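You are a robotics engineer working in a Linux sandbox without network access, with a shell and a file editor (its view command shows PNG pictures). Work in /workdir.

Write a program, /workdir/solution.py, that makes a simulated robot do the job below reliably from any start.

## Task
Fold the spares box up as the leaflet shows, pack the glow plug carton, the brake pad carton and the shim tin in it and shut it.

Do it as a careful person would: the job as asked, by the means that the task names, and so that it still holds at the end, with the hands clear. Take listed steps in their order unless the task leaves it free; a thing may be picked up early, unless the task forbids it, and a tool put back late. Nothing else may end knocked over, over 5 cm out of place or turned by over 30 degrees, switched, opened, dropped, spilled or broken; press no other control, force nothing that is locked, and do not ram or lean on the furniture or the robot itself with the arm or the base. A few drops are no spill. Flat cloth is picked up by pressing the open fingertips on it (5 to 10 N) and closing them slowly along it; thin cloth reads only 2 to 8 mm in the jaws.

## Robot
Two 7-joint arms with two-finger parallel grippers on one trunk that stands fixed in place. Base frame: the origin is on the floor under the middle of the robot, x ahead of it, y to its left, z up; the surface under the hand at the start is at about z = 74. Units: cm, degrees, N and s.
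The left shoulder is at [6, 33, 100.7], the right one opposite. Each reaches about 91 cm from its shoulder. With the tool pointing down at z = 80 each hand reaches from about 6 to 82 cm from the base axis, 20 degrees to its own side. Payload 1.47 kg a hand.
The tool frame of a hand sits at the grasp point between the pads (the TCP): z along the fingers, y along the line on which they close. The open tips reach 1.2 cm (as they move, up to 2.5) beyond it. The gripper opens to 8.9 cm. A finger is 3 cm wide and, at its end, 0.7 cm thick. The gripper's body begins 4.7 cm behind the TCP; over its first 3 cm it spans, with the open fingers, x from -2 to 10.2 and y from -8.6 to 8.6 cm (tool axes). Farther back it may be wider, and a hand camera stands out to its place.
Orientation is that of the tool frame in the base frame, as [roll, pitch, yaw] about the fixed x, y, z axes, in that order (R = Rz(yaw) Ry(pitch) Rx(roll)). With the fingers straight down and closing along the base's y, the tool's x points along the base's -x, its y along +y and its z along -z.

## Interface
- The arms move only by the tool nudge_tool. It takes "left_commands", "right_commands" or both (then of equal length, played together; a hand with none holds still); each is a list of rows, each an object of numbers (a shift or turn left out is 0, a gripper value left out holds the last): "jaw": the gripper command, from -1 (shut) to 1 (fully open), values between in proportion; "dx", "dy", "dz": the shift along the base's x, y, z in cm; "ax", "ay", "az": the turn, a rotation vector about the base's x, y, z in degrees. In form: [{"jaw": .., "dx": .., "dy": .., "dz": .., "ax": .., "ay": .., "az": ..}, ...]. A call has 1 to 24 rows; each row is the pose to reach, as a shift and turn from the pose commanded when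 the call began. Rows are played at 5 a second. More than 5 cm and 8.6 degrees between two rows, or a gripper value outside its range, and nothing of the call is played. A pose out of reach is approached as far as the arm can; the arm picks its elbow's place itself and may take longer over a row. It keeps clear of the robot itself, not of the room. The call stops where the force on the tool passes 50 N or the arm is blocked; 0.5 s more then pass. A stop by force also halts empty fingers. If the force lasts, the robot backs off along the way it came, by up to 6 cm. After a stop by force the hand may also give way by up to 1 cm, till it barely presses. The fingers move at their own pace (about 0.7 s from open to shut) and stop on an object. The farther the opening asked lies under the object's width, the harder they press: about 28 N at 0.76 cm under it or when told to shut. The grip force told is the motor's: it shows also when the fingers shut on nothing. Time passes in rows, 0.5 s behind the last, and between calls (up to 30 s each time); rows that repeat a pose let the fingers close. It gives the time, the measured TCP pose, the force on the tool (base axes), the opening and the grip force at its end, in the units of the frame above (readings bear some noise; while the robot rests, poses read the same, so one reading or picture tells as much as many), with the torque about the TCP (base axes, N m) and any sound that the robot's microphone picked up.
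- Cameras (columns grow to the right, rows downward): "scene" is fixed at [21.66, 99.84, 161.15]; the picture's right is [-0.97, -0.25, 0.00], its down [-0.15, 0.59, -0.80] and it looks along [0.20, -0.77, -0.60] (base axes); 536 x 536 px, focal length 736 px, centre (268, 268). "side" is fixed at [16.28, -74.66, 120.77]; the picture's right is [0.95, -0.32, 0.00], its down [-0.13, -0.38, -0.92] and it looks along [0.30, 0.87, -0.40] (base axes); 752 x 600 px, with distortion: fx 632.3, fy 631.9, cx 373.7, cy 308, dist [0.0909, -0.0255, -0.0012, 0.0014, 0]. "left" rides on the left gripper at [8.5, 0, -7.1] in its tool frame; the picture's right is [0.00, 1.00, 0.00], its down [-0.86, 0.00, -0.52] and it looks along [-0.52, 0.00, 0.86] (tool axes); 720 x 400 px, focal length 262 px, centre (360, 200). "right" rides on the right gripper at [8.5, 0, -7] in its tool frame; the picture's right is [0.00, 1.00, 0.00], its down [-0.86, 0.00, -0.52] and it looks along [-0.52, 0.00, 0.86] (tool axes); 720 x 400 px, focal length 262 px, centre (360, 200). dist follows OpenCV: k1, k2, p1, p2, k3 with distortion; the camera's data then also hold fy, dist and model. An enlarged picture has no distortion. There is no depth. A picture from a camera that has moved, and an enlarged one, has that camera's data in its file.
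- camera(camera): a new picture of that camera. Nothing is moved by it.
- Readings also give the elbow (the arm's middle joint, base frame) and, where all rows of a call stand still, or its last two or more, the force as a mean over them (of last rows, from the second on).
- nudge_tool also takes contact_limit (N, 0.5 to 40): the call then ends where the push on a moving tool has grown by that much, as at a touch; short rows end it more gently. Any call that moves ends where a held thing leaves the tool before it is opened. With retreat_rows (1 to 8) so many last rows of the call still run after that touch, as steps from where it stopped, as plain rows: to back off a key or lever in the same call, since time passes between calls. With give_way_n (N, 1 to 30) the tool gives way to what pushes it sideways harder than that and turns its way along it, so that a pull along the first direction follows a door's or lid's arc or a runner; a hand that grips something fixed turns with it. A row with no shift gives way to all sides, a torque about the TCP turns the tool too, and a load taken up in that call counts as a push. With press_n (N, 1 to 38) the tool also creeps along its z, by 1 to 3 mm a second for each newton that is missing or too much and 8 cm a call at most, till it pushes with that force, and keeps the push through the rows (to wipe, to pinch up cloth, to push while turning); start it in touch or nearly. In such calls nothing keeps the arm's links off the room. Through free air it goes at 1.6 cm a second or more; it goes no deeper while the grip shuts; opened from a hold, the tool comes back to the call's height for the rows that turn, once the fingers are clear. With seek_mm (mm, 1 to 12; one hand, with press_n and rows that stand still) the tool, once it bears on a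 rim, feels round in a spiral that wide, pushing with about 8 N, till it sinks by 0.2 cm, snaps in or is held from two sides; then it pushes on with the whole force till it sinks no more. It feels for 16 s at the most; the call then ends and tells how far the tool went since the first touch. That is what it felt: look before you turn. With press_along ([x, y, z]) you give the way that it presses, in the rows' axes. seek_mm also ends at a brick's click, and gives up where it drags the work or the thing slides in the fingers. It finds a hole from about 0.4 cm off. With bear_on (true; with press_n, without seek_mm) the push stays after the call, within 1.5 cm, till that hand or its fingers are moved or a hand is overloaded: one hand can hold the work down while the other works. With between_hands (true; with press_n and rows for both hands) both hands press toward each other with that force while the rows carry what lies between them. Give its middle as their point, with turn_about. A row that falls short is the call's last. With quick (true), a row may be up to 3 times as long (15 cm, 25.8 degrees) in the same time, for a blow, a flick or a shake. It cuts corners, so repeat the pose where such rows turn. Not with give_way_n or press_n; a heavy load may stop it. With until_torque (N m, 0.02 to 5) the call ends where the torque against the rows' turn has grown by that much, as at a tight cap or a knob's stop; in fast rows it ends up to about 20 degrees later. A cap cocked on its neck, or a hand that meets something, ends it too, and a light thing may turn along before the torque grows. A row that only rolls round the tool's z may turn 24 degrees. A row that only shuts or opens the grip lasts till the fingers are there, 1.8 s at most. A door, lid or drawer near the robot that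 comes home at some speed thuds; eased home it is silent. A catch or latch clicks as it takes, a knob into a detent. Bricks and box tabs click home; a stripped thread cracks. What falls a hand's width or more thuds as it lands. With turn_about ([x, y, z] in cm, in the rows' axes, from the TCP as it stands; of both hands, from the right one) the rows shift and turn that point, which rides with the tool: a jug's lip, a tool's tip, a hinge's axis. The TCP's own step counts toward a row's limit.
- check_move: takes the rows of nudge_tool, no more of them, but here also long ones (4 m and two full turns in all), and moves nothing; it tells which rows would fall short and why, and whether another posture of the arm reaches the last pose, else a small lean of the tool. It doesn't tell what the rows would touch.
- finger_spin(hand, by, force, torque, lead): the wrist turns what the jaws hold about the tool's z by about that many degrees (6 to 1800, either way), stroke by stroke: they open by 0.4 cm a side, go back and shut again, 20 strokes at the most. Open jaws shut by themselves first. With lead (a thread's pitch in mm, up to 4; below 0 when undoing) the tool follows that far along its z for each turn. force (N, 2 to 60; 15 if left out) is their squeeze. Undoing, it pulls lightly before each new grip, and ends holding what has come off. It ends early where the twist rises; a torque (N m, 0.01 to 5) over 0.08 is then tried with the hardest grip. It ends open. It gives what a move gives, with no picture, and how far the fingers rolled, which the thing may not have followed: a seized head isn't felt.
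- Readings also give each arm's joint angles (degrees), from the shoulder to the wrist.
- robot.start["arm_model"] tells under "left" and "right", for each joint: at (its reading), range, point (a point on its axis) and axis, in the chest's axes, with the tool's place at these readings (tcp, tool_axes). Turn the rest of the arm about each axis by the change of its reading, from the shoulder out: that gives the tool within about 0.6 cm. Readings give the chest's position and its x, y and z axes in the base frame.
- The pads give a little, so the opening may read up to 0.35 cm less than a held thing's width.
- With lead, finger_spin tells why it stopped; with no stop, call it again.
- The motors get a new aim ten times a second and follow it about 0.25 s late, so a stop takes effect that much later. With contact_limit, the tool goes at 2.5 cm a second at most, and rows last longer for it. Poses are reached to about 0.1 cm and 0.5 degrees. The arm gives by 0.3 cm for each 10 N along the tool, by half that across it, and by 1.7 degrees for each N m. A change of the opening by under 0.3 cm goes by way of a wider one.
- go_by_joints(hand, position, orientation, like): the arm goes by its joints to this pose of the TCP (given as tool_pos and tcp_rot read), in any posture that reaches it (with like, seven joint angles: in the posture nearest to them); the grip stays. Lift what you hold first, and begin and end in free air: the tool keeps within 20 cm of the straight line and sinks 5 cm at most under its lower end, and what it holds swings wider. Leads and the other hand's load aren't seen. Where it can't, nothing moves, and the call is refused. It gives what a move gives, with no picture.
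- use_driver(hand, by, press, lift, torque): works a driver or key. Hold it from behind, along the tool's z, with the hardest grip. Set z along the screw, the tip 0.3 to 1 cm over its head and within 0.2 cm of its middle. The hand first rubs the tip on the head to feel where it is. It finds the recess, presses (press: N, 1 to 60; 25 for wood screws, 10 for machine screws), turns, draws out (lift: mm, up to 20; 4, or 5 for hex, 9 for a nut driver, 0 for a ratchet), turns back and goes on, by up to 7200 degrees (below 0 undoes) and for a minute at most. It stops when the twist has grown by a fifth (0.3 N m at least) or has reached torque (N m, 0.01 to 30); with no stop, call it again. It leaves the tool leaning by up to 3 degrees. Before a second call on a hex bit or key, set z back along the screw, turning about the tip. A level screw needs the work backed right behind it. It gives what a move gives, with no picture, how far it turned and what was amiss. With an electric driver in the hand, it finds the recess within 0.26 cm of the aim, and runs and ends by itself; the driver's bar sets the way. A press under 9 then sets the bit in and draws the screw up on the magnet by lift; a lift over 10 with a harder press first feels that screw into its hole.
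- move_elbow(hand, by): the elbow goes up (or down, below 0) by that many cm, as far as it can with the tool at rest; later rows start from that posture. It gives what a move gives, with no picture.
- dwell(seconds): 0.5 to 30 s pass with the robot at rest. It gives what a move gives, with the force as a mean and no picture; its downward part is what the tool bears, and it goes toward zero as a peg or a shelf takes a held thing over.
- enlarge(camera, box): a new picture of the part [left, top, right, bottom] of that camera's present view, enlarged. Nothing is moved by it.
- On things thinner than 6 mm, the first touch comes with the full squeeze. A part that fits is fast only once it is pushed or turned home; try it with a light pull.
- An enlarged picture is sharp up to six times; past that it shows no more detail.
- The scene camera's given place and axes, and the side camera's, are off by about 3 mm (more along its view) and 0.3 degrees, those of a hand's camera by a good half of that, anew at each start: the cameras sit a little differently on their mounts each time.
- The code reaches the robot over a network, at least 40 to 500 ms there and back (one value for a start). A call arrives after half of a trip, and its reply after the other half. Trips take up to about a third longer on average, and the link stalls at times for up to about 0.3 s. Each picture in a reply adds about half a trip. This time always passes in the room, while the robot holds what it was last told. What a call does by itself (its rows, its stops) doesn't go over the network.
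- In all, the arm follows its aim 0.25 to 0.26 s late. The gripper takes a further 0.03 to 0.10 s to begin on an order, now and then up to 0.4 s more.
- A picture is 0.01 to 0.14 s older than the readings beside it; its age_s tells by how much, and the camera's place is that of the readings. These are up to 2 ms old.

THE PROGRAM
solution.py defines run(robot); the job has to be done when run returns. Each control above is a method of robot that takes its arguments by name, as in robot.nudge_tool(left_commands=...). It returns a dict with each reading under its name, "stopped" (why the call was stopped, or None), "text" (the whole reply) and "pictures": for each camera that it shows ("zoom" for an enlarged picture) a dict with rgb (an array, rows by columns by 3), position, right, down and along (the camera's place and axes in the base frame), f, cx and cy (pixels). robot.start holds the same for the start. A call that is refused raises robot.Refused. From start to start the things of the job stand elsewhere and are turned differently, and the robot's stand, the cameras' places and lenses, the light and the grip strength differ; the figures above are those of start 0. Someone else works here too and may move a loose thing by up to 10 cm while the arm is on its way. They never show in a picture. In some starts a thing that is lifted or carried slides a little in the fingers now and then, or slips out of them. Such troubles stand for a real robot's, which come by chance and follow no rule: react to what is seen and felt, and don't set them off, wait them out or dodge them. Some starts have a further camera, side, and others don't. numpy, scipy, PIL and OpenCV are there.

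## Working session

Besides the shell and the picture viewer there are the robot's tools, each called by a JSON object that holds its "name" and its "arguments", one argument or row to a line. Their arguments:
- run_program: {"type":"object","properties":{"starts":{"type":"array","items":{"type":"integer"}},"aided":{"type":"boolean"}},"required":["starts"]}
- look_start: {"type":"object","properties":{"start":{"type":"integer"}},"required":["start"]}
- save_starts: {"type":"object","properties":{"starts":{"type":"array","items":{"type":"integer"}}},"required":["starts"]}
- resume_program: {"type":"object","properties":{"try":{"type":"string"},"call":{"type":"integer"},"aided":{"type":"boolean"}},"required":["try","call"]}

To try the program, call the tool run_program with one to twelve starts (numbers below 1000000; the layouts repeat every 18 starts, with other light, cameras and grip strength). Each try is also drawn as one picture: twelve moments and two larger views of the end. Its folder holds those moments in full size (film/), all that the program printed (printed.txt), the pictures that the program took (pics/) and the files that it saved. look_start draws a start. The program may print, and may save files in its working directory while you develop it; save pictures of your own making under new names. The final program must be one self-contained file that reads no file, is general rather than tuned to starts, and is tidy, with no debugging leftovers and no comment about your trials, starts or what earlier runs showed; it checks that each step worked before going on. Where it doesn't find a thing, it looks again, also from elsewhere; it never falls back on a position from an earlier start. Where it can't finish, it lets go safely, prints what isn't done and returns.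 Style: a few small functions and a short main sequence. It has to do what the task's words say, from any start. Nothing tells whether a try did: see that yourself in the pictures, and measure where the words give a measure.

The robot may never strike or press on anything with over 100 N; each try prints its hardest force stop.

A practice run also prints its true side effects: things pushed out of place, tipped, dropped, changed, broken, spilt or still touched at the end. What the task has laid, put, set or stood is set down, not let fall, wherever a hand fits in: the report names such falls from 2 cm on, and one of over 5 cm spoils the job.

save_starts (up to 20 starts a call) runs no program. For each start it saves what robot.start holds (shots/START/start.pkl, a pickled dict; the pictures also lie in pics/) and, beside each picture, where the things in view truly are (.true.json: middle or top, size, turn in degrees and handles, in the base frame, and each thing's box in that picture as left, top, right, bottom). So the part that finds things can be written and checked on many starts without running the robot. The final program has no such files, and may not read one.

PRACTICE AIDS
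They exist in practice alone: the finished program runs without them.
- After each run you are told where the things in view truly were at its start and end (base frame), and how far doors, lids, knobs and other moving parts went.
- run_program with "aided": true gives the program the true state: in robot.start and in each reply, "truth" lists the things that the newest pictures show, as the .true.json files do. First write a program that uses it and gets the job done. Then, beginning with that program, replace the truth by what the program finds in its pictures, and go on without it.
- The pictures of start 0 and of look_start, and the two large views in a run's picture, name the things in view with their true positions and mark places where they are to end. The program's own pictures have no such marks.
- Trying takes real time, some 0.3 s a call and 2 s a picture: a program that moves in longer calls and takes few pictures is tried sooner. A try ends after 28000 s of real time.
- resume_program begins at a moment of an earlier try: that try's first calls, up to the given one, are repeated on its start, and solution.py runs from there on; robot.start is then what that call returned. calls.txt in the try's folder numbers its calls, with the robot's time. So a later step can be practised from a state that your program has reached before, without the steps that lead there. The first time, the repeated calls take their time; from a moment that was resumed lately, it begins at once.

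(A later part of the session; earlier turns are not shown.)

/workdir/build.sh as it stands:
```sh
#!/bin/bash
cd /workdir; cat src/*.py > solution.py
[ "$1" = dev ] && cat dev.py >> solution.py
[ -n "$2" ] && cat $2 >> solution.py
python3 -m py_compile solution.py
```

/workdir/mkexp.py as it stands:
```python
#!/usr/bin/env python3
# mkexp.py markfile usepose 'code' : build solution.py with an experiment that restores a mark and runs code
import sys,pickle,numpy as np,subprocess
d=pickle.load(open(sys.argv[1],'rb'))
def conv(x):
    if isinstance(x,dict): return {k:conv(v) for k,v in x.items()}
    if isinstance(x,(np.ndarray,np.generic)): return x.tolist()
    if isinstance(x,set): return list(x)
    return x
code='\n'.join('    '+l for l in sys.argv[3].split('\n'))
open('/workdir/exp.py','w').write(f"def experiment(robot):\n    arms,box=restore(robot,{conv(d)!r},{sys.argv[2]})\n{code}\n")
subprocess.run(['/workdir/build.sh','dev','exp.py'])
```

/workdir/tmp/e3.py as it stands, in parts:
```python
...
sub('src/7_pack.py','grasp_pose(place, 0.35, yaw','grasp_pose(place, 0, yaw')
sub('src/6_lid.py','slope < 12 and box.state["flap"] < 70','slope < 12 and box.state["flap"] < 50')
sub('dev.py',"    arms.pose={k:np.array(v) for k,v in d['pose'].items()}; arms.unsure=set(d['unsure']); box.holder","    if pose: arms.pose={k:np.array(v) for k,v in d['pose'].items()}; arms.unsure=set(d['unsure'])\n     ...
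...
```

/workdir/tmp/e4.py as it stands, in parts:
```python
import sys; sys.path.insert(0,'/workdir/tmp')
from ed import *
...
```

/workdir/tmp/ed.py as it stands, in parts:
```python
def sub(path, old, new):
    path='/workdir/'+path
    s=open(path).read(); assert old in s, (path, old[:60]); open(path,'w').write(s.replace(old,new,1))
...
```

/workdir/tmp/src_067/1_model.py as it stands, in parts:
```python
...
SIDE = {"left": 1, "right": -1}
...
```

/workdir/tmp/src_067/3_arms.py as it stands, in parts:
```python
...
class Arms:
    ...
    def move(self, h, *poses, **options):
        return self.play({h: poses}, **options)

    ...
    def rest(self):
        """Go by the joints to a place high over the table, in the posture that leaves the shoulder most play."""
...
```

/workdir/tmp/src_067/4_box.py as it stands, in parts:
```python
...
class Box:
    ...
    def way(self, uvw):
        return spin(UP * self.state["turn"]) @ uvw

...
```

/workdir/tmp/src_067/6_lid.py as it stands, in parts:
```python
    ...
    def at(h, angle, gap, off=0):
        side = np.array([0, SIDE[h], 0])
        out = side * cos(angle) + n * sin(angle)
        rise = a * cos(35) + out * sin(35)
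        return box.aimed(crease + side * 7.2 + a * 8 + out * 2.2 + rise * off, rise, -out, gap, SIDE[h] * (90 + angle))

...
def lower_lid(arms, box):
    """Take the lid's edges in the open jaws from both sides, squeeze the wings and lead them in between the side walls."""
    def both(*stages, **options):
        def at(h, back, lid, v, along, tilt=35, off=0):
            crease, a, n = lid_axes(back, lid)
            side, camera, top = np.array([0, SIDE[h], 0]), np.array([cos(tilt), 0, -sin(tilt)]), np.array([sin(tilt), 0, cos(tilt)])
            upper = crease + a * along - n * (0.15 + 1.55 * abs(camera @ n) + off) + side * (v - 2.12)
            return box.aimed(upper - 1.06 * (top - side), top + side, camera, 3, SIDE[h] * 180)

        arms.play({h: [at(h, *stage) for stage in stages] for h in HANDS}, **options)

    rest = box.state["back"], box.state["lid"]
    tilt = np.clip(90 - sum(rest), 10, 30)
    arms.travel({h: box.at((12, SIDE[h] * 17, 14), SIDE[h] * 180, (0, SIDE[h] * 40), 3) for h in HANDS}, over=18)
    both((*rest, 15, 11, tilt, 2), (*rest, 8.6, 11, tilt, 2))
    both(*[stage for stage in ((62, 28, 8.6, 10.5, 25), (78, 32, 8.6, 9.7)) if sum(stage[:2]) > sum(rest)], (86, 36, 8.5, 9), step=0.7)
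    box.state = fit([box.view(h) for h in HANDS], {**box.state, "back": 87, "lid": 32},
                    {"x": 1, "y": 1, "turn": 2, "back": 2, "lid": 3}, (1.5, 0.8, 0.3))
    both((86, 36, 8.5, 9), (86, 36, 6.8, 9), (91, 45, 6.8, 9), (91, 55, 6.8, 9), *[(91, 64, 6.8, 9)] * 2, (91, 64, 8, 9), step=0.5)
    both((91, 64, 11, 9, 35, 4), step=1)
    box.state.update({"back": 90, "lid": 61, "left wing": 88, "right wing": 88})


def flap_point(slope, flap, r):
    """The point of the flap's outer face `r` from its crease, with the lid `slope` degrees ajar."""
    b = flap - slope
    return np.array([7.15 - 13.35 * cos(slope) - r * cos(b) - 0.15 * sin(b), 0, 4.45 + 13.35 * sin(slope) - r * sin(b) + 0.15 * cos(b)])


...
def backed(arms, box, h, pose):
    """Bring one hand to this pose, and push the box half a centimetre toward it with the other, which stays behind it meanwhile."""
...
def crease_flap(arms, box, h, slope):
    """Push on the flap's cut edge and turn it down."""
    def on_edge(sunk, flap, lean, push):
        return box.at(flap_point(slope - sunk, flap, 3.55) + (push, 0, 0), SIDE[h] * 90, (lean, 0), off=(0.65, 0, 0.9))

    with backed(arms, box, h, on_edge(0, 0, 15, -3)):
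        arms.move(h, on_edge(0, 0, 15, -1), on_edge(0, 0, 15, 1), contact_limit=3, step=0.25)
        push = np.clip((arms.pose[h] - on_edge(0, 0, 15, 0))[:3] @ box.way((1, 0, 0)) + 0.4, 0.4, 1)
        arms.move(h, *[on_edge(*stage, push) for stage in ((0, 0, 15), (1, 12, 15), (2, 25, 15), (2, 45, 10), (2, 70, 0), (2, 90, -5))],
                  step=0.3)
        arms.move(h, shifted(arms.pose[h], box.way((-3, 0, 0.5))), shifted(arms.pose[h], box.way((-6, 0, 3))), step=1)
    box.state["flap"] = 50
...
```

```bash
cd /workdir; python3 tmp/flapstat.py 'runs/06[3457]_*' | cut -c1-220 | head -60; cat tmp/flapstat.py; ls runs | tail -8
```

```text
0631008 l 0.37 94/91 54/58 | 38.6 | -7.8,13.1  S | -7.5,8.1F(-3,-0,1) L=65 F=65 b38.8 | -6.6,7.2F(-5,-0,2) F=100
0631009 r 0.19 92/91 55/57 | 38.4 | -8.4,13.1  S | -7.7,8.7F(-3,0,0) F=78 b38.6 | -6.4,7.2F(-2,1,2) L=56 F=104
0631010 l 0.18 92/91 56/58 | 39.6 | -8.4,12.9  S | -7.8,8.2F(-2,0,2) F=75 b39.9 | -6.5,7.1F(-3,0,0) F=99
0631011 l 0.37 93/91 55/58 | -  | -7.6,13.0  S | -7.3,7.8F(-5,-0,2) L=65 F=71 b40.4 | -6.3,7.1F(-3,0,2) F=101
0631012 r 0.35 92/91 56/58 | -  | -8.3,13.0  S | -7.8,8.3F(-4,-1,1) F=72 | -6.6,7.1F(-2,-0,1) F=96
0631013 l 0.27 92/91 57/59 | 36.2 | -8.7,12.5  S | -7.8,7.9F(-4,0,2) F=78 | -6.7,6.9F(-2,-0,-0) F=99
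0631014 r 0.12 92/90 56/58 | 36.3 | -8.4,12.9  S | -7.8,8.7F(-3,-0,1) F=73 b36.5 | -6.5,7.3 F=98
0631015 l 0.10 92/91 54/56 | 38.5 | -8.0,13.3  S | -7.8,8.6F(-3,-0,2) F=71 | -6.5,7.5F(-3,-0,1) F=96
0631018 l -0.14 88/91 60/57 | 38.4 | -8.4,13.0  S | -7.7,8.4F(-3,0,1) F=77 b38.6 | -6.5,7.2F(-2,-0,1) F=100
0631019 r -0.02 89/91 59/58 | 35.6 | -8.7,12.7  | -  | - 
0631020 r -0.16 88/91 60/58 | 34.1 | -8.5,12.8  S | -7.9,8.5F(-4,-0,1) F=75 b34.3 | -6.6,7.1F(-2,0,1) L=56 F=99
0631025 l 0.06 92/91 57/59 | 39.1 | -7.8,12.7  S | -7.5,7.7F(-4,1,3) L=66 F=68 b39.3 | -6.4,6.9F(-4,1,2) F=104
0641027 r 0.22 92/91 55/57 | 37.8 | -8.2,13.2  S | -7.6,8.5F(-3,-1,2) F=78 b38.0 | -6.4,7.4F(-2,1,1) F=100
0641029 l 0.21 92/91 55/57 | 39.1 | -8.4,13.0F(-0,-0,2)  S | -7.9,8.6F(-3,0,0) F=74 | -6.5,7.2F(-2,-0,1) L=56 F=100
0641031 l 0.19 93/91 55/57 | 35.2 | -8.3,13.1  S | -7.7,8.4F(-3,0,-1) F=78 b35.4 | -6.6,7.2F(-3,-0,2) F=98
0641034 r 0.53 96/91 51/58 | -  | -7.6,13.0 L=56 S | -7.2,8.2F(-3,-1,2) L=63 F=72 b40.3 | -6.2,7.3F(-4,-1,2) F=104
0641035 l 0.10 92/91 56/58 | 39.2 | -8.3,13.1F(-1,-1,1)  S | -7.6,8.3F(-3,-0,1) F=78 b39.4 | -6.4,7.1F(-3,1,2) F=99
0641037 r -0.04 89/91 59/57 | 34.8 | -8.7,13.1  | -  | - 
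0641038 r 0.28 92/91 56/58 | 34.7 | -7.8,12.8  S | -7.6,8.1F(-3,-1,2) L=64 F=65 b35.0 | -6.6,7.2F(-5,0,2) F=96
0641039 l 0.13 92/91 55/58 | 40.0 | -8.4,13.0  S | -7.8,8.7F(-2,1,0) F=75 b40.2 | -6.6,7.1F(-3,-0,2) F=98
0641040 l 0.26 93/91 53/55 | 36.9 | -7.6,13.6  S | -7.3,8.6F(-4,-1,3) L=62 F=71 b37.3 | -6.5,7.8F(-3,-0,2) F=99
0641041 l -0.10 88/91 60/57 | 37.2 | -8.4,13.0  S | -7.8,8.5F(-3,0,2) F=74 | -6.5,7.3F(-2,-1,1) F=98
0641043 l -0.10 88/91 60/58 | 39.3 | -8.5,12.8  b39.5 S | -8.0,8.4F(-3,0,1) F=72 | -6.7,7.0F(-3,0,1) F=97
0651042 l 0.31 92/91 55/56 | 38.7 | -8.2,13.2  S | -7.7,8.5F(-4,-1,1) F=74 b38.9 | -6.5,7.4F(-2,-0,1) F=98
0651044 l 0.19 92/91 56/58 | 39.3 | -8.7,12.7  S | -7.8,8.5F(-3,1,1) L=56 F=77 b39.6 | -6.5,7.2F(-2,-0,1) F=100
0651045 r -0.14 88/91 62/60 | 39.4 | -7.8,12.7  S | -7.5,7.8F(-3,-1,1) L=67 F=66 b39.6 | -6.5,6.9F(-5,1,2) F=98
0651046 l -0.30 87/91 61/58 | 38.4 | -8.4,12.8  S | -7.8,8.2F(-3,1,0) F=75 | -6.5,7.0F(-2,0,0) F=99
0651048 r 0.12 92/91 56/58 | 39.2 | -8.4,12.9  S | -7.7,8.3F(-2,0,1) F=79 | -6.6,7.2F(-2,-0,1) F=100
0651050 r 0.25 93/91 55/58 | 37.1 | -8.5,12.7  S | -8.0,8.1F(-2,-0,2) F=70 b37.4 | -6.7,6.9F(-3,1,1) F=97
0651054 l 0.20 92/91 57/59 | 38.4 | -8.5,12.7  S | -7.9,8.3F(-4,1,1) F=75 | -6.5,7.0F(-3,0,0) F=100
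0651055 r -0.34 86/91 61/57 | 36.5 | -8.3,13.0  S | -8.1,13.0F(-6,-1,4)  b36.7 | - 
0651056 r 0.38 94/91 52/56 | 36.9 | -7.4,13.3  S | -7.3,8.6F(-3,-1,1) L=61 F=70 b37.1 | -6.3,7.8F(-4,0,4) F=99
0651058 r 0.35 94/91 53/58 | -  | -7.7,13.0  S | -7.3,8.3F(-4,-0,2) L=64 F=68 | -6.4,7.4F(-4,-0,3) F=97 b37.9
0651060 l 0.23 92/91 55/56 | 38.7 | -8.1,13.3  S | -7.7,8.7F(-3,-0,1) F=74 b38.9 | -6.5,7.6F(-3,-0,2) F=97
0671047 l 0.10 92/91 57/58 | 38.7 | -8.4,12.7  S | -7.8,8.3F(-3,1,1) F=74 b38.9 | -6.5,7.1F(-3,-0,1) F=98
0671049 r -0.06 87/91 62/60 | 37.9 | -7.7,12.5  S | -7.3,7.6F(-4,-1,2) L=67 F=67 b38.1 | -6.3,6.8F(-4,0,2) F=101
0671051 r 0.21 92/91 56/58 | 38.9 | -7.5,13.0 L=57 S | -7.1,8.1F(-2,0,3) L=72 F=31 | -6.1,7.1 L=78 F=23
0671052 r 0.41 96/91 52/58 | -  | -7.6,13.0  S | -7.3,8.1F(-3,0,2) L=67 F=57 b39.3 | -6.5,7.2F(-6,-0,3) L=68 F=87 b39.5
0671053 r -0.15 88/91 59/57 | 38.1 | -8.3,13.2  S | -7.7,9.0F(-3,1,1) F=76 b38.1 | -6.4,7.5F(-3,0,1) L=55 F=99
0671057 l -0.11 89/91 59/58 | 38.8 | -7.5,13.0  S | -7.2,8.0F(-3,1,2) L=65 F=69 b39.1 | -6.2,7.2F(-4,1,3) F=101
0671059 l 0.28 93/91 54/57 | 39.3 | -8.3,13.0  S | -7.8,8.5F(-3,0,1) F=74 b39.5 | -6.5,7.3F(-2,2,1) F=99
0671063 r 0.15 92/91 56/58 | 38.8 | -7.7,13.1  b39.0 S | -7.4,8.0F(-3,1,2) L=70 F=43 | -6.3,7.1F(-2,1,1) L=78 F=25
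0671072 l -0.02 88/91 60/58 | 38.6 | -7.6,12.9  b38.8 S | -7.3,7.9F(-3,0,2) L=65 F=69 b38.9 | -6.3,7.2F(-3,-0,2) F=99
0671073 r 0.00 89/91 59/58 | 37.6 | -8.5,12.7  S | -7.8,8.7F(-2,-0,2) L=57 F=72 b37.9 | -6.5,7.2F(-3,-0,1) F=97 b37.7
0671074 r 0.16 92/91 56/57 | 37.3 | -8.4,13.0  | -  | - 
0671079 r 0.02 87/91 61/59 | 39.3 | -8.6,12.6  b39.5 S | -8.0,8.4F(-2,-0,1) F=73 | -6.6,7.0F(-2,1,1) F=100
import sys,glob,re
for d in sorted(glob.glob(sys.argv[1])):
    L=open(d+'/log.txt').read().split('\n')
    for i,l in enumerate(L):
        if l.startswith('== crease_flap'):
            look=re.search(r'err\(([-\d.]+),.*BW=(\S+) LID=(\S+)',L[i-1]); h=l.split("'")[1][0]
            if not look: continue
            def g(l):
                m=re.search(h+r'\(([-\d.]+),[-\d.]+,([-\d.]+)\)(F\([-\d,]+\))?',l); b=re.search(r'box\(([\d.]+)',l)
                return (f'{m[1]},{m[2]}{m[3] or ""}' if m else '-')+' '+' '.join(re.findall(r'(?:LID|FL)=\d+',l)).replace('ID','').replace('FL','F')+(' b'+b[1] if b else '')+(' S' if 'STOP' in l else '')
            print(d[5:8]+d[-4:],h,look[1],look[2],look[3],'|',g(L[i+3]).split('b')[-1],'|',g(L[i+4]),'|',g(L[i+5]),'|',g(L[i+6])); break
067_start1072
067_start1073
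067_start1074
067_start1079
068_start1051
069_start1051
070_start1051
071_start1051
```

```bash
cd /workdir; cat src/1_model.py src/4_box.py
```

```text
"""Fold the spares box, pack the two cartons and the tin in it and shut it.

Lengths are in cm, angles in degrees, forces in N. The box frame has its origin
under the middle of the base, u toward the lid, v to the left and w up.
"""
import contextlib
import copy
import itertools
import re

import cv2
import numpy as np
from scipy.optimize import least_squares
from scipy.spatial.distance import cdist
from scipy.spatial.transform import Rotation

HANDS = ("left", "right")
SIDE = {"left": 1, "right": -1}
OTHER = {"left": "right", "right": "left"}
UP = np.array([0.0, 0.0, 1.0])
TABLE = 74.0


class Failed(Exception):
    """A step that could not be done."""


def sin(a):
    return np.sin(np.radians(a))


def cos(a):
    return np.cos(np.radians(a))


def unit(v):
    return v / np.maximum(np.linalg.norm(v, axis=-1, keepdims=True), 1e-9)


def spin(vector):
    """The matrix of a rotation vector."""
    return cv2.Rodrigues(np.radians(np.array(vector, float)))[0]


def nearest(angle, to, period=360):
    return to + (angle - to + period / 2) % period - period / 2


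# ---------------------------------------------------------------- the box

def mirrored(half):
    return half + [(u, -v) for u, v in reversed(half)]


def blank_panels():
    """For each panel: its parent, the way out across its crease, and its outline in the flat blank."""
    panels = {
        "base": (None, (1, 0), mirrored([(-7.15, 7.65), (7.15, 7.65)])),
        "front": ("base", (-1, 0), mirrored([(-7.15, 7.8), (-11.45, 7.8)])),
        "top": ("front", (-1, 0), mirrored([(-11.45, 7.4), (-12.15, 7.4)])),
        "inner": ("top", (-1, 0), mirrored([(-12.15, 7.4), (-16.27, 7.1), (-16.27, 5.9), (-16.57, 5.9),
                                            (-16.57, 2.5), (-16.27, 2.5)])),
        "back": ("base", (1, 0), mirrored([(7.15, 7.75), (11.45, 7.75)])),
        "lid": ("back", (1, 0), mirrored([(11.45, 7.2), (24.8, 7.2)])),
        "flap": ("lid", (1, 0), mirrored([(24.8, 6.8), (28.35, 5.6)])),
    }
    for h, s in SIDE.items():
        for name, parent, out, outline in (
                ("side", "base", (0, s), [(-6.8, 7.65), (6.8, 7.65), (6.8, 12.0), (-6.8, 12.0)]),
                ("front ear", h + " side", (-1, 0),
                 [(-6.8, 7.95), (-6.8, 11.8), (-10.45, 11.8), (-12.4, 10.8), (-12.4, 7.95)]),
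                ("back ear", h + " side", (1, 0), [(6.8, 7.95), (6.8, 11.8), (9.9, 11.8), (11.9, 10.8), (11.9, 7.95)]),
                ("wing", "lid", (0, s),
                 [(12.05, 7.2), (12.75, 8.7), (14.3, 9.9), (16.2, 10.75), (22.85, 10.75), (24.25, 7.2)])):
            panels[f"{h} {name}"] = (parent, out, [(u, s * v) for u, v in outline])
    return {name: (parent, np.array([*out, 0.0]), np.array([(u, v, 0.15) for u, v in outline]))
            for name, (parent, out, outline) in panels.items()}


def outline_samples():
    """Points along all panel edges: the panel's number, the point, and the way out of the panel there."""
    rows = []
    for k, (_, _, outline) in enumerate(PANELS.values()):
        ahead = np.roll(outline, -1, axis=0)
        winding = np.sign(np.cross(outline, ahead)[:, 2].sum())
        for a, b in zip(outline, ahead):
            n = int(np.linalg.norm(b - a) / 0.55)
            rows += [(k, a + (b - a) * (i + 0.5) / n, winding * np.cross(unit(b - a), UP)) for i in range(n)]
    return [np.array(column) for column in zip(*rows)]


PANELS = blank_panels()
EDGE_PANEL, EDGE_POINT, EDGE_OUT = outline_samples()
LID_PANELS = ("back", "lid", "flap", "left wing", "right wing")


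def panel_frames(state):
    """Rotation and shift that take each panel from the flat blank to the room."""
    frames = {}
    for name, (parent, out, outline) in PANELS.items():
        if parent is None:
            frames[name] = spin(UP * state["turn"]), np.array([state["x"], state["y"], state["z"]])
        else:
            (R, t), fold = frames[parent], spin(np.array([out[1], -out[0], 0]) * state[name])
            frames[name] = R @ fold, t + R @ (outline[0] - fold @ outline[0])
    return [np.array(column) for column in zip(*frames.values())]


def card_points(state):
    """Points in the room all over the box."""
    R, t = (part[EDGE_PANEL[::3]] for part in panel_frames(state))
    middle = np.array([outline.mean(0) for _, _, outline in PANELS.values()])[EDGE_PANEL[::3]]
    return np.concatenate([np.einsum("nij,nj->ni", R, middle + k * (EDGE_POINT[::3] - middle)) + t for k in (1, 0.65, 0.3)])


def edge_points(frames, eye, which):
    """These edge samples in the room, on the face of the card that the eye sees, and their ways out."""
    R, t = (part[EDGE_PANEL[which]] for part in frames)
    point = np.einsum("nij,nj->ni", R, EDGE_POINT[which]) + t
    normal = R[:, :, 2]
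    face = np.sign(((eye - point) * normal).sum(1, keepdims=True))
    return point + 0.15 * face * normal, np.einsum("nij,nj->ni", R, EDGE_OUT[which])


# ---------------------------------------------------------------- where the box is

class Box:
    """The box's place and fold angles as last seen, and hand poses given in its frame."""

    def __init__(self, arms):
        self.arms, self.views, self.spares = arms, [], {}
        self.holder = self.folded_at = None
        self.state = {**dict.fromkeys(PANELS, 0.0), "x": 45.0, "y": 5.0, "z": TABLE, "turn": 0.0}
        self.fix = {camera: np.zeros(6) for camera in (*HANDS, "scene")}
        self.grey = {camera: np.zeros(2, np.float32) for camera in self.fix}

    def way(self, uvw):
        return spin(UP * self.state["turn"]) @ uvw

    def point(self, uvw):
        return self.way(uvw) + [self.state[k] for k in "xyz"]

    def local(self, point):
        return (point - self.point((0, 0, 0))) @ spin(UP * self.state["turn"])

    def at(self, tip, yaw, lean=(0, 0), gap=0.0, off=(0, 0, 0)):
        """The pose with the point `off` from the fingertips' middle at `tip`, the hand leaning toward (u, v)."""
        tilt = self.way((-lean[1], lean[0], 0))
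        tcp = self.point(tip) + spin(tilt) @ (UP * tip_length(gap) - self.way(off))
        return np.array([*tcp, yaw + self.state["turn"], *tilt[:2], gap])

    def aimed(self, tip, rise, camera, gap, yaw_near):
        """The pose with the fingertips' middle at `tip`, the hand along `rise`, its camera toward `camera`."""
        z = -unit(self.way(rise))
        y = unit(np.cross(z, self.way(camera)))
        return make_pose(self.point(tip) - z * tip_length(gap), np.c_[np.cross(y, z), y, z], yaw_near + self.state["turn"], gap)

    def lookout(self, h, u, v, w, yaw=90):
        """The pose in which the hand's camera looks straight down from (u, v to the hand's side, w)."""
        toward = np.array([-cos(yaw), -SIDE[h] * sin(yaw), 0])
        return in_reach(h, self.at((u, SIDE[h] * v, w) - 3 * toward - 11.5 * UP, SIDE[h] * yaw, -31 * toward[:2], OPEN))

    def view(self, camera, picture=None):
        picture = picture or self.arms.robot.camera(camera=camera)["pictures"][camera]
        spheres = [ball for h in HANDS if h != camera for ball in self.arms.spheres(h)]
        return View(picture, self.fix[camera], self.grey[camera], spheres)

    def look(self, cameras=HANDS, *folds):
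        """Take pictures and follow the box in them. Each of `folds` is a list of fold angles to choose from.

        Gives how far the box has moved; if it is not near its last place, it is searched for.
        """
        self.views = views = [self.view(camera) for camera in cameras]
        free = {"x": 1.5, "y": 1.5, "turn": 4, **{name: 8 for choices in folds for name in choices[0]}}
        for reach in (0, 12.5, 25):
            state = search_place(views, self.state, reach, 36) if reach else self.state
            for choices in folds:
                state = search_folds(views, state, choices)
            state = fit(views, state, free)
            if agreement(views, state) > 0.55:
                moved = np.hypot(state["x"] - self.state["x"], state["y"] - self.state["y"])
                moved += abs(state["turn"] - self.state["turn"]) / 5
                self.state = state
                return moved
        raise Failed("the box is not where it was")

    def front_hand(self):
        """The hand whose shoulder is farther from the box's front, which leaves it more room there."""
        return "right" if self.point((-20, 0, 0))[1] > 0 else "left"

    def survey(self, *folds):
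        """Look down on the box with both hands, again from its new place if it has moved."""
        height, cameras = 38 if self.state["back"] > 15 else 32, HANDS
        for _ in range(4):
            self.arms.travel({h: self.lookout(h, 4, 7.5, height) for h in HANDS}, over=height - 14)
            try:
                if self.look(cameras, *folds) < 4:
                    return
            except Failed:
                height, cameras = 46, (*HANDS, "scene")
        raise Failed("the box was not found again")


def find_blank(arms, box):
    """Find the flat blank, and learn from it how the hand cameras sit on their mounts."""
    views = [box.view(camera, arms.robot.start["pictures"].get(camera)) for camera in box.fix]
    arms.rest()
    for _ in range(3):
        rough = search_place(views, {**box.state, "x": 45.0, "y": 5.0, "turn": 0.0}, 30, 75)
        for view in views:
            view.learn_grey(rough)
        box.state = fit(views, rough, {"x": 3, "y": 3, "turn": 5}, (2, 1.2, 0.6))
        if agreement(views, box.state) < 0.6:
            box.state.update(x=45.0, y=0.0, turn=0.0)
        views = []
        for poses in ({h: box.lookout(h, 4, 7.5, 32) for h in HANDS},
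                      {h: in_reach(h, box.at((8, SIDE[h] * 13, 15), SIDE[h] * 180, (-8, SIDE[h] * 10), OPEN)) for h in HANDS}):
            arms.travel(poses, over=18)
            views += [box.view(h) for h in HANDS]
        for view in views[::-1]:
            view.learn_grey(box.state)
        state = fit(views, box.state, {"x": 2, "y": 2, "turn": 4, "z": 0.05}, (1.5, 0.8, 0.4, 0.3), [box.fix[h] for h in HANDS])
        if min(agreement([view], state) for view in views) > 0.8:
            box.state, box.views = state, views
            track_spares(box)
            return
        for h in HANDS:
            box.fix[h][:] = 0
        views = views[2:] + [box.view("scene")]
    raise Failed("the blank was not found")
```

```bash
cd /workdir; cat > tmp/p1.py <<'EOF'
import sys; sys.path.insert(0,'/workdir/tmp')
from ed import sub
sub('src/6_lid.py','''    def on_edge(sunk, flap, lean, push):
        return box.at(flap_point(slope - sunk, flap, 3.55) + (push, 0, 0), SIDE[h] * 90, (lean, 0), off=(0.65, 0, 0.9))

    with backed(arms, box, h, on_edge(0, 0, 15, -3)):
        arms.move(h, on_edge(0, 0, 15, -1), on_edge(0, 0, 15, 1), contact_limit=3, step=0.25)
        push = np.clip((arms.pose[h] - on_edge(0, 0, 15, 0))[:3] @ box.way((1, 0, 0)) + 0.4, 0.4, 1)
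        arms.move(h, *[on_edge(*stage, push) for stage in ((0, 0, 15), (1, 12, 15), (2, 25, 15), (2, 45, 10), (2, 70, 0), (2, 90, -5))],
                  step=0.3)
''','''    def on_edge(sunk, flap, lean, push=0.4):
        return box.at(flap_point(slope - sunk, flap, 3.55) + (push, 0, 0), SIDE[h] * 90, (lean, 0), off=(0.7, 0, 1.3))

    with backed(arms, box, h, on_edge(0, 0, 15, -3)):
        arms.move(h, on_edge(0, 0, 15, -1), step=1)
        arms.move(h, on_edge(0, 0, 15), on_edge(0, 0, 15), step=0.25)
        arms.move(h, on_edge(1, 12, 15), on_edge(2, 25, 15), on_edge(2, 45, 10), on_edge(2, 70, 0), on_edge(2, 90, -5), step=0.3)
''')
sub('src/6_lid.py','''    box.state.update({"back": 90, "lid": 61, "left wing": 88, "right wing": 88})
''','''    box.state.update({"back": 90, "lid": 61, "left wing": 88, "right wing": 88})
    arms.rest()
''')
EOF
python3 tmp/p1.py; ./mkexp.py runs/067_start1051/mark237_crease_flap.pkl True 'box.survey(LID_FOLDS,*TAB_FOLDS); [attempt(arms,box,*s[1:]) for s in STEPS[5:]]'; ./lg.sh 067_start1063 255 290 200
```

```text
257 lower_lid l(-1.5,6.3,7.8)F(-2,3,2) r(-1.4,-6.3,7.9)F(-1,-2,2) BW=91 LID=58 LW=87 RW=87 box(39.2, 3.8, -6.0, 0) 
258 lower_lid l(-1.5,7.0,7.8) r(-1.4,-7.1,7.9) 
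259 lower_lid l(0.2,9.9,11.5) r(0.3,-10.1,11.5) 
260 shut l(4.0,10.4,26.6)w8.89 r(4.2,-10.6,26.5)w8.88 
261 shut l(4.0,10.5,26.6) r(4.1,-10.6,26.5) 
263 LOOK23 err(0.15,0.03,-0.3) BW=92/91 LID=56/58 LW=91/87 RW=90/87 FL=3/-0 agree [0.96, 0.99] 0.5s
== crease_flap ['right', (31.977135097354655)] call 263 t=570.7
264 backed l(10.6,0.7,9.0)w0.00 r(-10.9,0.0,12.7)w0.01 
265 backed l(9.8,0.5,2.2) 
266 backed l(8.1,0.6,2.2) box(38.8, 3.7, -6.0, 0) 
267 crease_flap r(-7.7,0.0,13.1) box(39.0, 3.8, -6.0, 0) S:force
268 crease_flap l(8.9,0.7,2.2)F(4,1,-1) r(-7.4,-0.0,8.0)F(-3,1,2) LID=70 FL=43 
269 crease_flap r(-6.3,-0.0,7.1)F(-2,1,1) LID=78 FL=25 
270 crease_flap r(-12.3,-0.1,9.9) 
271 backed l(10.1,0.7,9.0) 
272 shut l(4.1,10.5,26.5)w8.90 r(4.1,-10.6,26.5)w8.86 
274 LOOK24 err(-0.22,0.12,0.3) BW=87/90 LID=81/78 LW=90/87 RW=90/87 FL=26/24 agree [1.0, 1.0] 0.5s
== tuck_flap ['right', (12.3924970724336)] call 274 t=594.4
275 backed l(10.7,0.7,9.0)w0.00 r(-8.1,0.1,10.3)w4.74 
276 backed l(9.9,0.5,2.3) 
277 backed l(8.0,0.5,2.4) box(38.0, 3.8, -5.0, 0) 
278 tuck_flap r(-3.6,-0.1,8.8) LID=81 
279 tuck_flap r(-4.4,-0.1,8.0)w2.67 
280 tuck_flap r(-5.3,-0.1,5.0)F(1,1,2) LID=87 FL=15 box(37.8, 3.8, -5.0, 0) 
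281 tuck_flap r(-5.3,-0.3,9.9) FL=17 
282 backed l(9.7,0.5,9.0) 
283 shut l(3.8,10.4,26.6)w8.87 r(4.2,-10.3,26.5)w8.88 
285 LOOK25 err(-0.18,0.06,-0.1) BW=86/90 LID=90/87 LW=90/87 RW=91/87 FL=20/17 agree [1.0, 1.0] 0.7s
285 !! Mishap: a wing or the flap is outside
286 let_go l(4.5,10.9,27.4) 
287 let_go r(4.4,-10.9,27.4) 
288 rest [[-96, 40, 120, 131, -6, 60, -66], [-65, 33, 93, 102, -34, 82, -56]]
289 rest [[-65, 34, 93, 102, -34, 82, -56], [-65, 33, 93, 102, -34, 82, -56]]
290 attempt l(4.0,10.5,26.5) r(3.9,-10.4,26.3) 
```

{"name": "resume_program", "arguments": {
  "try": "067_start1051",
  "call": 237,
  "aided": true
}}

```text
start 1051: the program ran to its end; ended at 627 s after 40 calls; force stops 0; side effects: none; picture: runs/072_start1051/film.png
truly, at the start (base frame, cm): spares box middle [42.6, -8.4, 74.1], turned -106.0 degrees; glow plug carton middle [41.4, 12.8, 74.9], turned -34.0 degrees; spares box inside top [42.8, -8.4, 74.3], turned -106.0 degrees; brake pad carton middle [24.2, 13.1, 74.9], turned 51.0 degrees; shim tin middle [43.2, -28.2, 74.9], turned -26.0 degrees; spares box left side middle [45.3, 1.1, 74.1], turned to 0.0 degrees (shut 90.0, open 0.0); spares box left front ear middle [36.1, 3.7, 74.1], turned to -0.0 degrees (shut 90.0, open 0.0); spares box left back ear middle [54.2, -1.5, 74.1], turned to 0.0 degrees (shut 90.0, open 0.0); spares box left lid wing middle [62.7, -4.9, 74.1], turned to 0.0 degrees (shut 90.0, open 0.0); spares box right side middle [39.9, -17.8, 74.1], turned to 0.0 degrees (shut 90.0, open 0.0); spares box right back ear middle [48.8, -20.3, 74.1], turned to 0.0 degrees (shut 90.0, open 0.0); spares box front wall middle [33.6, -5.8, 74.1], turned to -0.0 degrees (shut 90.0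, open 0.0); spares box back wall middle [51.6, -10.9, 74.1], turned to -0.0 degrees (shut 90.0, open 0.0); spares box right front ear middle [30.8, -15.2, 74.1], turned to -0.0 degrees (shut 90.0, open 0.0); spares box wall top middle [31.2, -5.1, 74.1], turned to -0.0 degrees (shut 90.0, open 0.0); spares box inner wall middle [28.9, -4.5, 74.1], turned to 0.0 degrees (shut 90.0, open 0.0)
truly, at the end (base frame, cm): spares box middle [45.8, -0.3, 74.1], turned -93.0 degrees; spares box inside top [45.9, -0.3, 74.3], turned -93.0 degrees; brake pad carton middle [44.6, 3.9, 75.2], turned -4.0 degrees; spares box left lid wing middle [46.4, 6.9, 76.8], turned to 87.3 degrees (shut 90.0, open 0.0); spares box right lid wing middle [45.6, -7.6, 76.8], turned to 87.3 degrees (shut 90.0, open 0.0); spares box left side middle [46.2, 7.3, 76.3], turned to 89.1 degrees (shut 90.0, open 0.0); spares box right side middle [45.3, -8.0, 76.3], turned to 89.1 degrees (shut 90.0, open 0.0); spares box lid middle [46.3, -0.4, 78.4], turned to 90.4 degrees (shut 90.0, open 0.0); spares box back wall middle [52.9, -0.8, 76.3], turned to 89.8 degrees (shut 90.0, open 0.0); spares box wall top middle [38.9, 0.1, 78.5], turned to 89.0 degrees (shut 90.0, open 0.0); spares box lid flap middle [39.6, 0.0, 76.7], turned to 88.3 degrees (shut 90.0, open 0.0); spares box inner wall middle [39.3, 0.0, 76.3], turned to 91.4 degrees (shut 90.0, open 0.0); spares box front wall middle [38.6, 0.1, 76.3], turned to 89.4 degrees (shut 90.0, open 0.0); box leaflet middle [85.1, -8.7, 87.3], turned -87.0 degrees; sealed bearing middle [51.5, -47.0, 74.4], turned -90.0 degrees
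truly, parts that move: spares box left side turns from 90 (shut) to 0 (open) degrees: 0 at the start, 0 to 89.1 on the way, 89.1 at the end; spares box left front ear turns from 90 (shut) to 0 (open) degrees: -0 at the start, -0 to -0 on the way, -0 at the end; spares box left back ear turns from 90 (shut) to 0 (open) degrees: 0 at the start, 0 to 0 on the way, 0 at the end; spares box left lid wing turns from 90 (shut) to 0 (open) degrees: 0 at the start, 0 to 87.3 on the way, 87.3 at the end; spares box right side turns from 90 (shut) to 0 (open) degrees: 0 at the start, 0 to 89.1 on the way, 89.1 at the end; spares box right back ear turns from 90 (shut) to 0 (open) degrees: 0 at the start, 0 to 0 on the way, 0 at the end; spares box front wall turns from 90 (shut) to 0 (open) degrees: -0 at the start, -0 to 90.7 on the way, 89.4 at the end; spares box back wall turns from 90 (shut) to 0 (open) degrees: -0 at the start, -0 to 90.6 on the way, 89.8 at the end
END real 138s LS=89 RS=89 FW=91 WT=89 IW=91 BW=91 LID=90 LW=86 RW=86 FL=88
```

```bash
cd /workdir; cut -c1-200 runs/072_start1051/log.txt; ./mkexp.py runs/067_start1063/mark263_crease_flap.pkl True 'box.survey(LID_FOLDS,*TAB_FOLDS); [attempt(arms,box,*s[1:]) for s in STEPS[5:]]'
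```

```text
1 experiment l(4.0,10.4,26.5) r(3.9,-10.4,26.5)    lj(-43,-22) rj(12,-20)
3 LOOK1 err(-0.12,0.06,0.6) BW=87/91 LID=61/58 LW=90/86 RW=90/86 FL=3/-0 agree [1.0, 1.0] 0.5s
== crease_flap ['right', np.float64(31.798627532118587)] call 3 t=537.7
4 backed l(10.7,0.6,9.0)w0.01 r(-11.1,0.0,12.3)w0.02   
5 backed l(9.9,0.6,2.3)   
6 backed l(8.1,0.6,2.3)  box(38.4, 0.3, -4.0, 0)  
7 crease_flap r(-9.1,-0.1,12.3)   
8 crease_flap l(9.1,0.8,2.3)F(8,1,-2) r(-8.1,0.0,12.5)F(-9,-0,6) FL=2 box(38.8, 0.4, -4.0, 0)  
9 crease_flap l(8.7,0.6,2.3)F(3,1,-0) r(-7.2,-0.0,7.3)F(-2,1,1) FL=88 box(38.5, 0.3, -4.0, 0)  
10 crease_flap l(8.7,0.6,2.3)F(3,-1,-0) r(-6.6,-0.1,6.8)F(-3,-0,1) LID=57 FL=99  
11 crease_flap r(-12.5,-0.1,9.8) FL=49 box(38.2, 0.2, -4.0, 0)   rj(28,-8)
12 backed l(10.0,0.6,9.0)   
13 shut l(4.0,10.4,26.6)w8.89 r(4.1,-10.6,26.4)w8.88    lj(-40,-24) rj(29,-22)
15 LOOK2 err(-0.03,0.05,0.1) BW=87/90 LID=58/56 LW=90/86 RW=90/86 FL=50/49 agree [0.99, 0.99] 0.6s
== tuck_flap ['right', np.float64(34.57497153509365)] call 15 t=562.4
16 backed l(10.5,0.7,9.0)w0.01 r(-6.4,-0.0,15.9)w4.77    rj(-1,-34)
17 backed l(10.0,0.6,2.2)   
18 backed l(8.1,0.7,2.1)  box(37.6, 0.3, -3.0, 0)  
19 tuck_flap l(8.7,0.7,2.2)F(4,-1,-1) r(-2.8,0.0,11.1)F(-4,-0,2) FL=105   rj(-20,-32)
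20 tuck_flap l(8.7,0.7,2.2)F(3,0,-1) r(-3.6,0.1,10.3)F(-1,-0,2)w2.68 FL=107   rj(-20,-32)
21 tuck_flap r(-5.0,0.0,5.3)F(-1,0,2) LID=82 FL=96   rj(-40,-16)
22 tuck_flap r(-5.2,0.0,5.0) LID=86 FL=94   rj(-60,-10)
23 tuck_flap r(-5.2,0.0,10.0)   
24 backed l(10.0,0.7,8.9)   
25 shut l(4.0,10.7,26.4)w8.91 r(4.0,-10.6,26.4)w8.86    lj(-40,-26)
27 LOOK3 err(-0.03,0.10,0.6) BW=87/90 LID=89/86 LW=90/87 RW=90/87 FL=64/94 agree [1.0, 1.0] 0.6s
== push_back ['right'] call 27 t=588.3
28 push_back l(8.0,18.9,20.6) r(-10.3,0.1,7.1)w5.95    lj(-47,-11) rj(-67,-0)
29 push_back r(-1.2,-0.1,1.9)  box(45.8, -0.4, -3.0, 0)   rj(-88,-21)
30 push_back r(-2.0,-0.0,7.0)    rj(-79,-12)
31 shut l(4.0,10.5,26.5) r(4.1,-10.5,26.4)w8.68    lj(-42,-2)
33 LOOK4 err(-0.10,0.11,-0.1) BW=87/90 LID=91/86 LW=90/87 RW=90/87 FL=59/94 agree [0.99, 1.0] 0.6s
== press_lid ['right'] call 33 t=607.2
34 press_lid l(3.9,16.9,18.5) r(-5.9,-0.0,7.0)w0.03   
35 press_lid r(-5.8,0.1,4.5)F(-1,-1,2) LID=90 FL=90  STOP:row 11 (right hand): the force on the tool changed by as much as
36 press_lid r(-5.6,0.1,4.4)F(-4,-9,27) FW=91 WT=89 IW=91  
37 press_lid r(-5.8,0.0,6.6) FL=88  
38 shut l(4.0,10.6,26.5) r(4.1,-10.5,26.5)w8.88    lj(-39,-3) rj(-16,-8)
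40 LOOK5 err(-0.05,0.17,-0.3) BW=86/90 LID=93/90 LW=90/87 RW=90/87 FL=57/88 agree [0.99, 1.0] 0.5s
END real 138s LS=89 RS=89 FW=91 WT=89 IW=91 BW=91 LID=90 LW=86 RW=86 FL=88
```

{"name": "resume_program", "arguments": {
  "try": "067_start1063",
  "call": 263,
  "aided": true
}}

```text
start 1063: the program ran to its end; ended at 655 s after 41 calls; force stops 0; side effects: none; picture: runs/073_start1063/film.png
truly, at the start (base frame, cm): spares box middle [35.6, 21.8, 74.1], turned -121.0 degrees; glow plug carton middle [38.7, -4.2, 74.9], turned -165.0 degrees; spares box inside top [35.7, 21.7, 74.3], turned -121.0 degrees; brake pad carton middle [53.1, 30.3, 74.9], turned -140.0 degrees; shim tin middle [38.2, -12.9, 74.9], turned 45.0 degrees; spares box right lid wing middle [46.7, 4.7, 74.1], turned to 0.0 degrees (shut 90.0, open 0.0); spares box right back ear middle [38.4, 8.6, 74.1], turned to 0.0 degrees (shut 90.0, open 0.0); spares box lid middle [51.0, 12.4, 74.1], turned to 0.0 degrees (shut 90.0, open 0.0); spares box lid flap middle [58.1, 8.0, 74.1], turned to 0.0 degrees (shut 90.0, open 0.0); spares box left side middle [40.7, 30.2, 74.1], turned to 0.0 degrees (shut 90.0, open 0.0); spares box back wall middle [43.5, 17.0, 74.1], turned to -0.0 degrees (shut 90.0, open 0.0); spares box left front ear middle [32.6, 35.2, 74.1], turned to -0.0 degrees (shut 90.0, open 0.0); spares box left back ear middle [48.6, 25.3, 74.1], turned to 0.0 degrees (shut 90.0, open 0.0); spares box right side middle [30.4, 13.5, 74.1], turned to 0.0 degrees (shut 90.0, open 0.0); spares box left lid wing middle [55.9, 19.7, 74.1], turned to 0.0 degrees (shut 90.0, open 0.0); spares box front wall middle [27.6, 26.7, 74.1], turned to -0.0 degrees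 (shut 90.0, open 0.0)
truly, at the end (base frame, cm): spares box middle [45.9, 3.5, 74.1], turned -93.0 degrees; glow plug carton middle [43.8, 0.0, 75.2], turned 177.0 degrees; spares box inside top [46.1, 3.5, 74.3], turned -93.0 degrees; brake pad carton middle [44.3, 7.5, 75.2], turned 177.0 degrees; shim tin middle [48.7, 3.7, 75.2], turned 57.0 degrees; spares box left lid wing middle [46.6, 10.8, 76.8], turned to 87.3 degrees (shut 90.0, open 0.0); spares box right lid wing middle [45.8, -3.8, 76.8], turned to 87.3 degrees (shut 90.0, open 0.0); spares box left side middle [46.3, 11.2, 76.3], turned to 89.2 degrees (shut 90.0, open 0.0); spares box right side middle [45.5, -4.2, 76.3], turned to 89.2 degrees (shut 90.0, open 0.0); spares box lid middle [46.5, 3.5, 78.4], turned to 91.3 degrees (shut 90.0, open 0.0); spares box left back ear middle [53.0, 8.4, 76.3], turned to 89.5 degrees (shut 90.0, open 0.0); spares box right back ear middle [52.4, -2.1, 76.3], turned to 89.7 degrees (shut 90.0, open 0.0); spares box wall top middle [39.1, 3.9, 78.5], turned to 89.9 degrees (shut 90.0, open 0.0); spares box back wall middle [53.1, 3.1, 76.3], turned to 88.9 degrees (shut 90.0, open 0.0); spares box left front ear middle [39.3, 8.8, 76.3], turned to 89.5 degrees (shut 90.0, open 0.0); spares box right front ear middle [38.8, -1.1, 76.3], turned to 89.5 degrees (shut 90.0, open 0.0)
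truly, parts that move: spares box right lid wing turns from 90 (shut) to 0 (open) degrees: 0 at the start, -1.1 to 87.3 on the way, 87.3 at the end; spares box right back ear turns from 90 (shut) to 0 (open) degrees: 0 at the start, -19.5 to 163.4 on the way, 89.7 at the end; spares box lid turns from 90 (shut) to 0 (open) degrees: 0 at the start, -0.3 to 91.3 on the way, 91.3 at the end; spares box lid flap turns from 90 (shut) to 0 (open) degrees: 0 at the start, 0 to 107.1 on the way, 88.3 at the end; spares box left side turns from 90 (shut) to 0 (open) degrees: 0 at the start, 0 to 145.1 on the way, 89.2 at the end; spares box back wall turns from 90 (shut) to 0 (open) degrees: -0 at the start, -0.8 to 90.6 on the way, 88.9 at the end; spares box left front ear turns from 90 (shut) to 0 (open) degrees: -0 at the start, -25.5 to 160.5 on the way, 89.5 at the end; spares box left back ear turns from 90 (shut) to 0 (open) degrees: 0 at the start, -25.5 to 163.1 on the way, 89.5 at the end
END real 139s LS=89 RS=89 LF=90 LB=90 RB=90 WT=90 BW=89 LID=91 LW=87 RW=87 RF=90 FW=89 IW=90 FL=89
```

```bash
cd /workdir; cut -c1-200 runs/073_start1063/log.txt | head -24; grep -n "def crease_flap" -A14 src/6_lid.py; ls runs | tail -3
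```

```text
1 experiment l(4.0,10.5,26.5) r(3.9,-10.5,26.5) RF=90  
3 LOOK1 err(-0.20,0.09,-0.2) BW=88/91 LID=61/58 LW=90/87 RW=90/87 FL=0/-0 agree [0.99, 1.0] 0.4s
== crease_flap ['right', np.float64(31.690950980796416)] call 3 t=572.6
4 backed l(10.7,0.5,9.1)w0.00 r(-11.2,0.0,12.3)w0.00 FW=89 IW=90  
5 backed l(9.7,0.7,2.1)   
6 backed l(7.7,0.7,2.0)  box(38.1, 3.8, -6.0, 0)  
7 crease_flap r(-9.2,0.1,12.4)   
8 crease_flap l(8.9,1.0,2.1)F(9,1,-3) r(-8.4,0.1,12.6)F(-10,-1,6) FL=2 box(38.8, 3.9, -5.0, 0)  
9 crease_flap l(8.5,0.8,2.1)F(4,1,0) r(-7.2,-0.0,7.3)F(-2,-1,1) LID=56 FL=94 box(38.3, 3.8, -5.0, 0)  
10 crease_flap l(8.4,0.8,2.1)F(3,0,0) r(-6.6,0.0,6.7)F(-2,0,1) FL=104  
11 crease_flap r(-12.7,-0.0,9.6) FL=52 box(38.1, 3.8, -5.0, 0)  
12 backed l(9.6,0.8,8.8)   
13 shut l(3.7,10.6,26.4)w8.89 r(4.1,-10.4,26.7)w8.87    rj(7,-21)
15 LOOK2 err(-0.14,0.00,0.3) BW=87/90 LID=58/56 LW=90/86 RW=91/86 FL=53/52 agree [0.99, 1.0] 0.5s
== tuck_flap ['right', np.float64(34.84528270459073)] call 15 t=595.7
16 backed l(10.7,0.4,9.1)w0.03 r(-6.3,0.0,15.7)w4.71    rj(-14,-48)
17 backed l(9.9,0.9,2.2)   
18 backed l(7.9,0.9,2.1)  box(37.2, 3.8, -4.0, 0)  
19 tuck_flap r(-3.0,-0.0,11.2)F(-4,-0,3) FL=104   rj(-26,-45)
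20 tuck_flap r(-3.7,-0.0,10.4)F(-2,1,2)w2.64 FL=107 box(37.4, 3.8, -4.0, 0)   rj(-25,-46)
21 tuck_flap r(-5.1,-0.0,5.4)F(-0,-1,2) LID=81 FL=96   rj(-41,-29)
22 tuck_flap r(-5.1,-0.1,5.2) LID=85 FL=94  STOP:row 2 (right hand): the held thing left the tool; the commanded  rj(-48,-25)
23 tuck_flap r(-5.2,0.1,5.1)    rj(-54,-21)
24 tuck_flap r(-5.2,0.0,10.0)    rj(-40,-15)
160:def crease_flap(arms, box, h, slope):
161-    """Push on the flap's cut edge and turn it down."""
162-    def on_edge(sunk, flap, lean, push=0.4):
163-        return box.at(flap_point(slope - sunk, flap, 3.55) + (push, 0, 0), SIDE[h] * 90, (lean, 0), off=(0.7, 0, 1.3))
164-
165-    with backed(arms, box, h, on_edge(0, 0, 15, -3)):
166-        arms.move(h, on_edge(0, 0, 15, -1), step=1)
167-        arms.move(h, on_edge(0, 0, 15), on_edge(0, 0, 15), step=0.25)
168-        arms.move(h, on_edge(1, 12, 15), on_edge(2, 25, 15), on_edge(2, 45, 10), on_edge(2, 70, 0), on_edge(2, 90, -5), step=0.3)
169-        arms.move(h, shifted(arms.pose[h], box.way((-3, 0, 0.5))), shifted(arms.pose[h], box.way((-6, 0, 3))), step=1)
170-    box.state["flap"] = 50
171-
172-
173-def tuck_flap(arms, box, h, slope):
174-    """Hold the flap bent with one pad, lead it in behind the front wall, and push the lid after it with the other pad."""
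071_start1051
072_start1051
073_start1063
```

```bash
cd /workdir; sed -i 's/def on_edge(sunk, flap, lean, push=0.4)/def on_edge(sunk, flap, lean, push=0.3)/' src/6_lid.py; rm -rf tmp/src_074; cp -r src tmp/src_074; ./build.sh; tail -5 solution.py; wc -l solution.py; python3 -c "import ast;ast.parse(open('solution.py').read())"
```

```text
    arms = Arms(robot)
    box = Box(arms)
    undone = list(itertools.dropwhile(lambda step: attempt(arms, box, *step[1:]), STEPS))
    attempt(arms, box, stand_back, None)
    print("Not done: " + ", ".join(name for name, _, _ in undone) if undone else "The box is packed and shut.")
1416 solution.py
```

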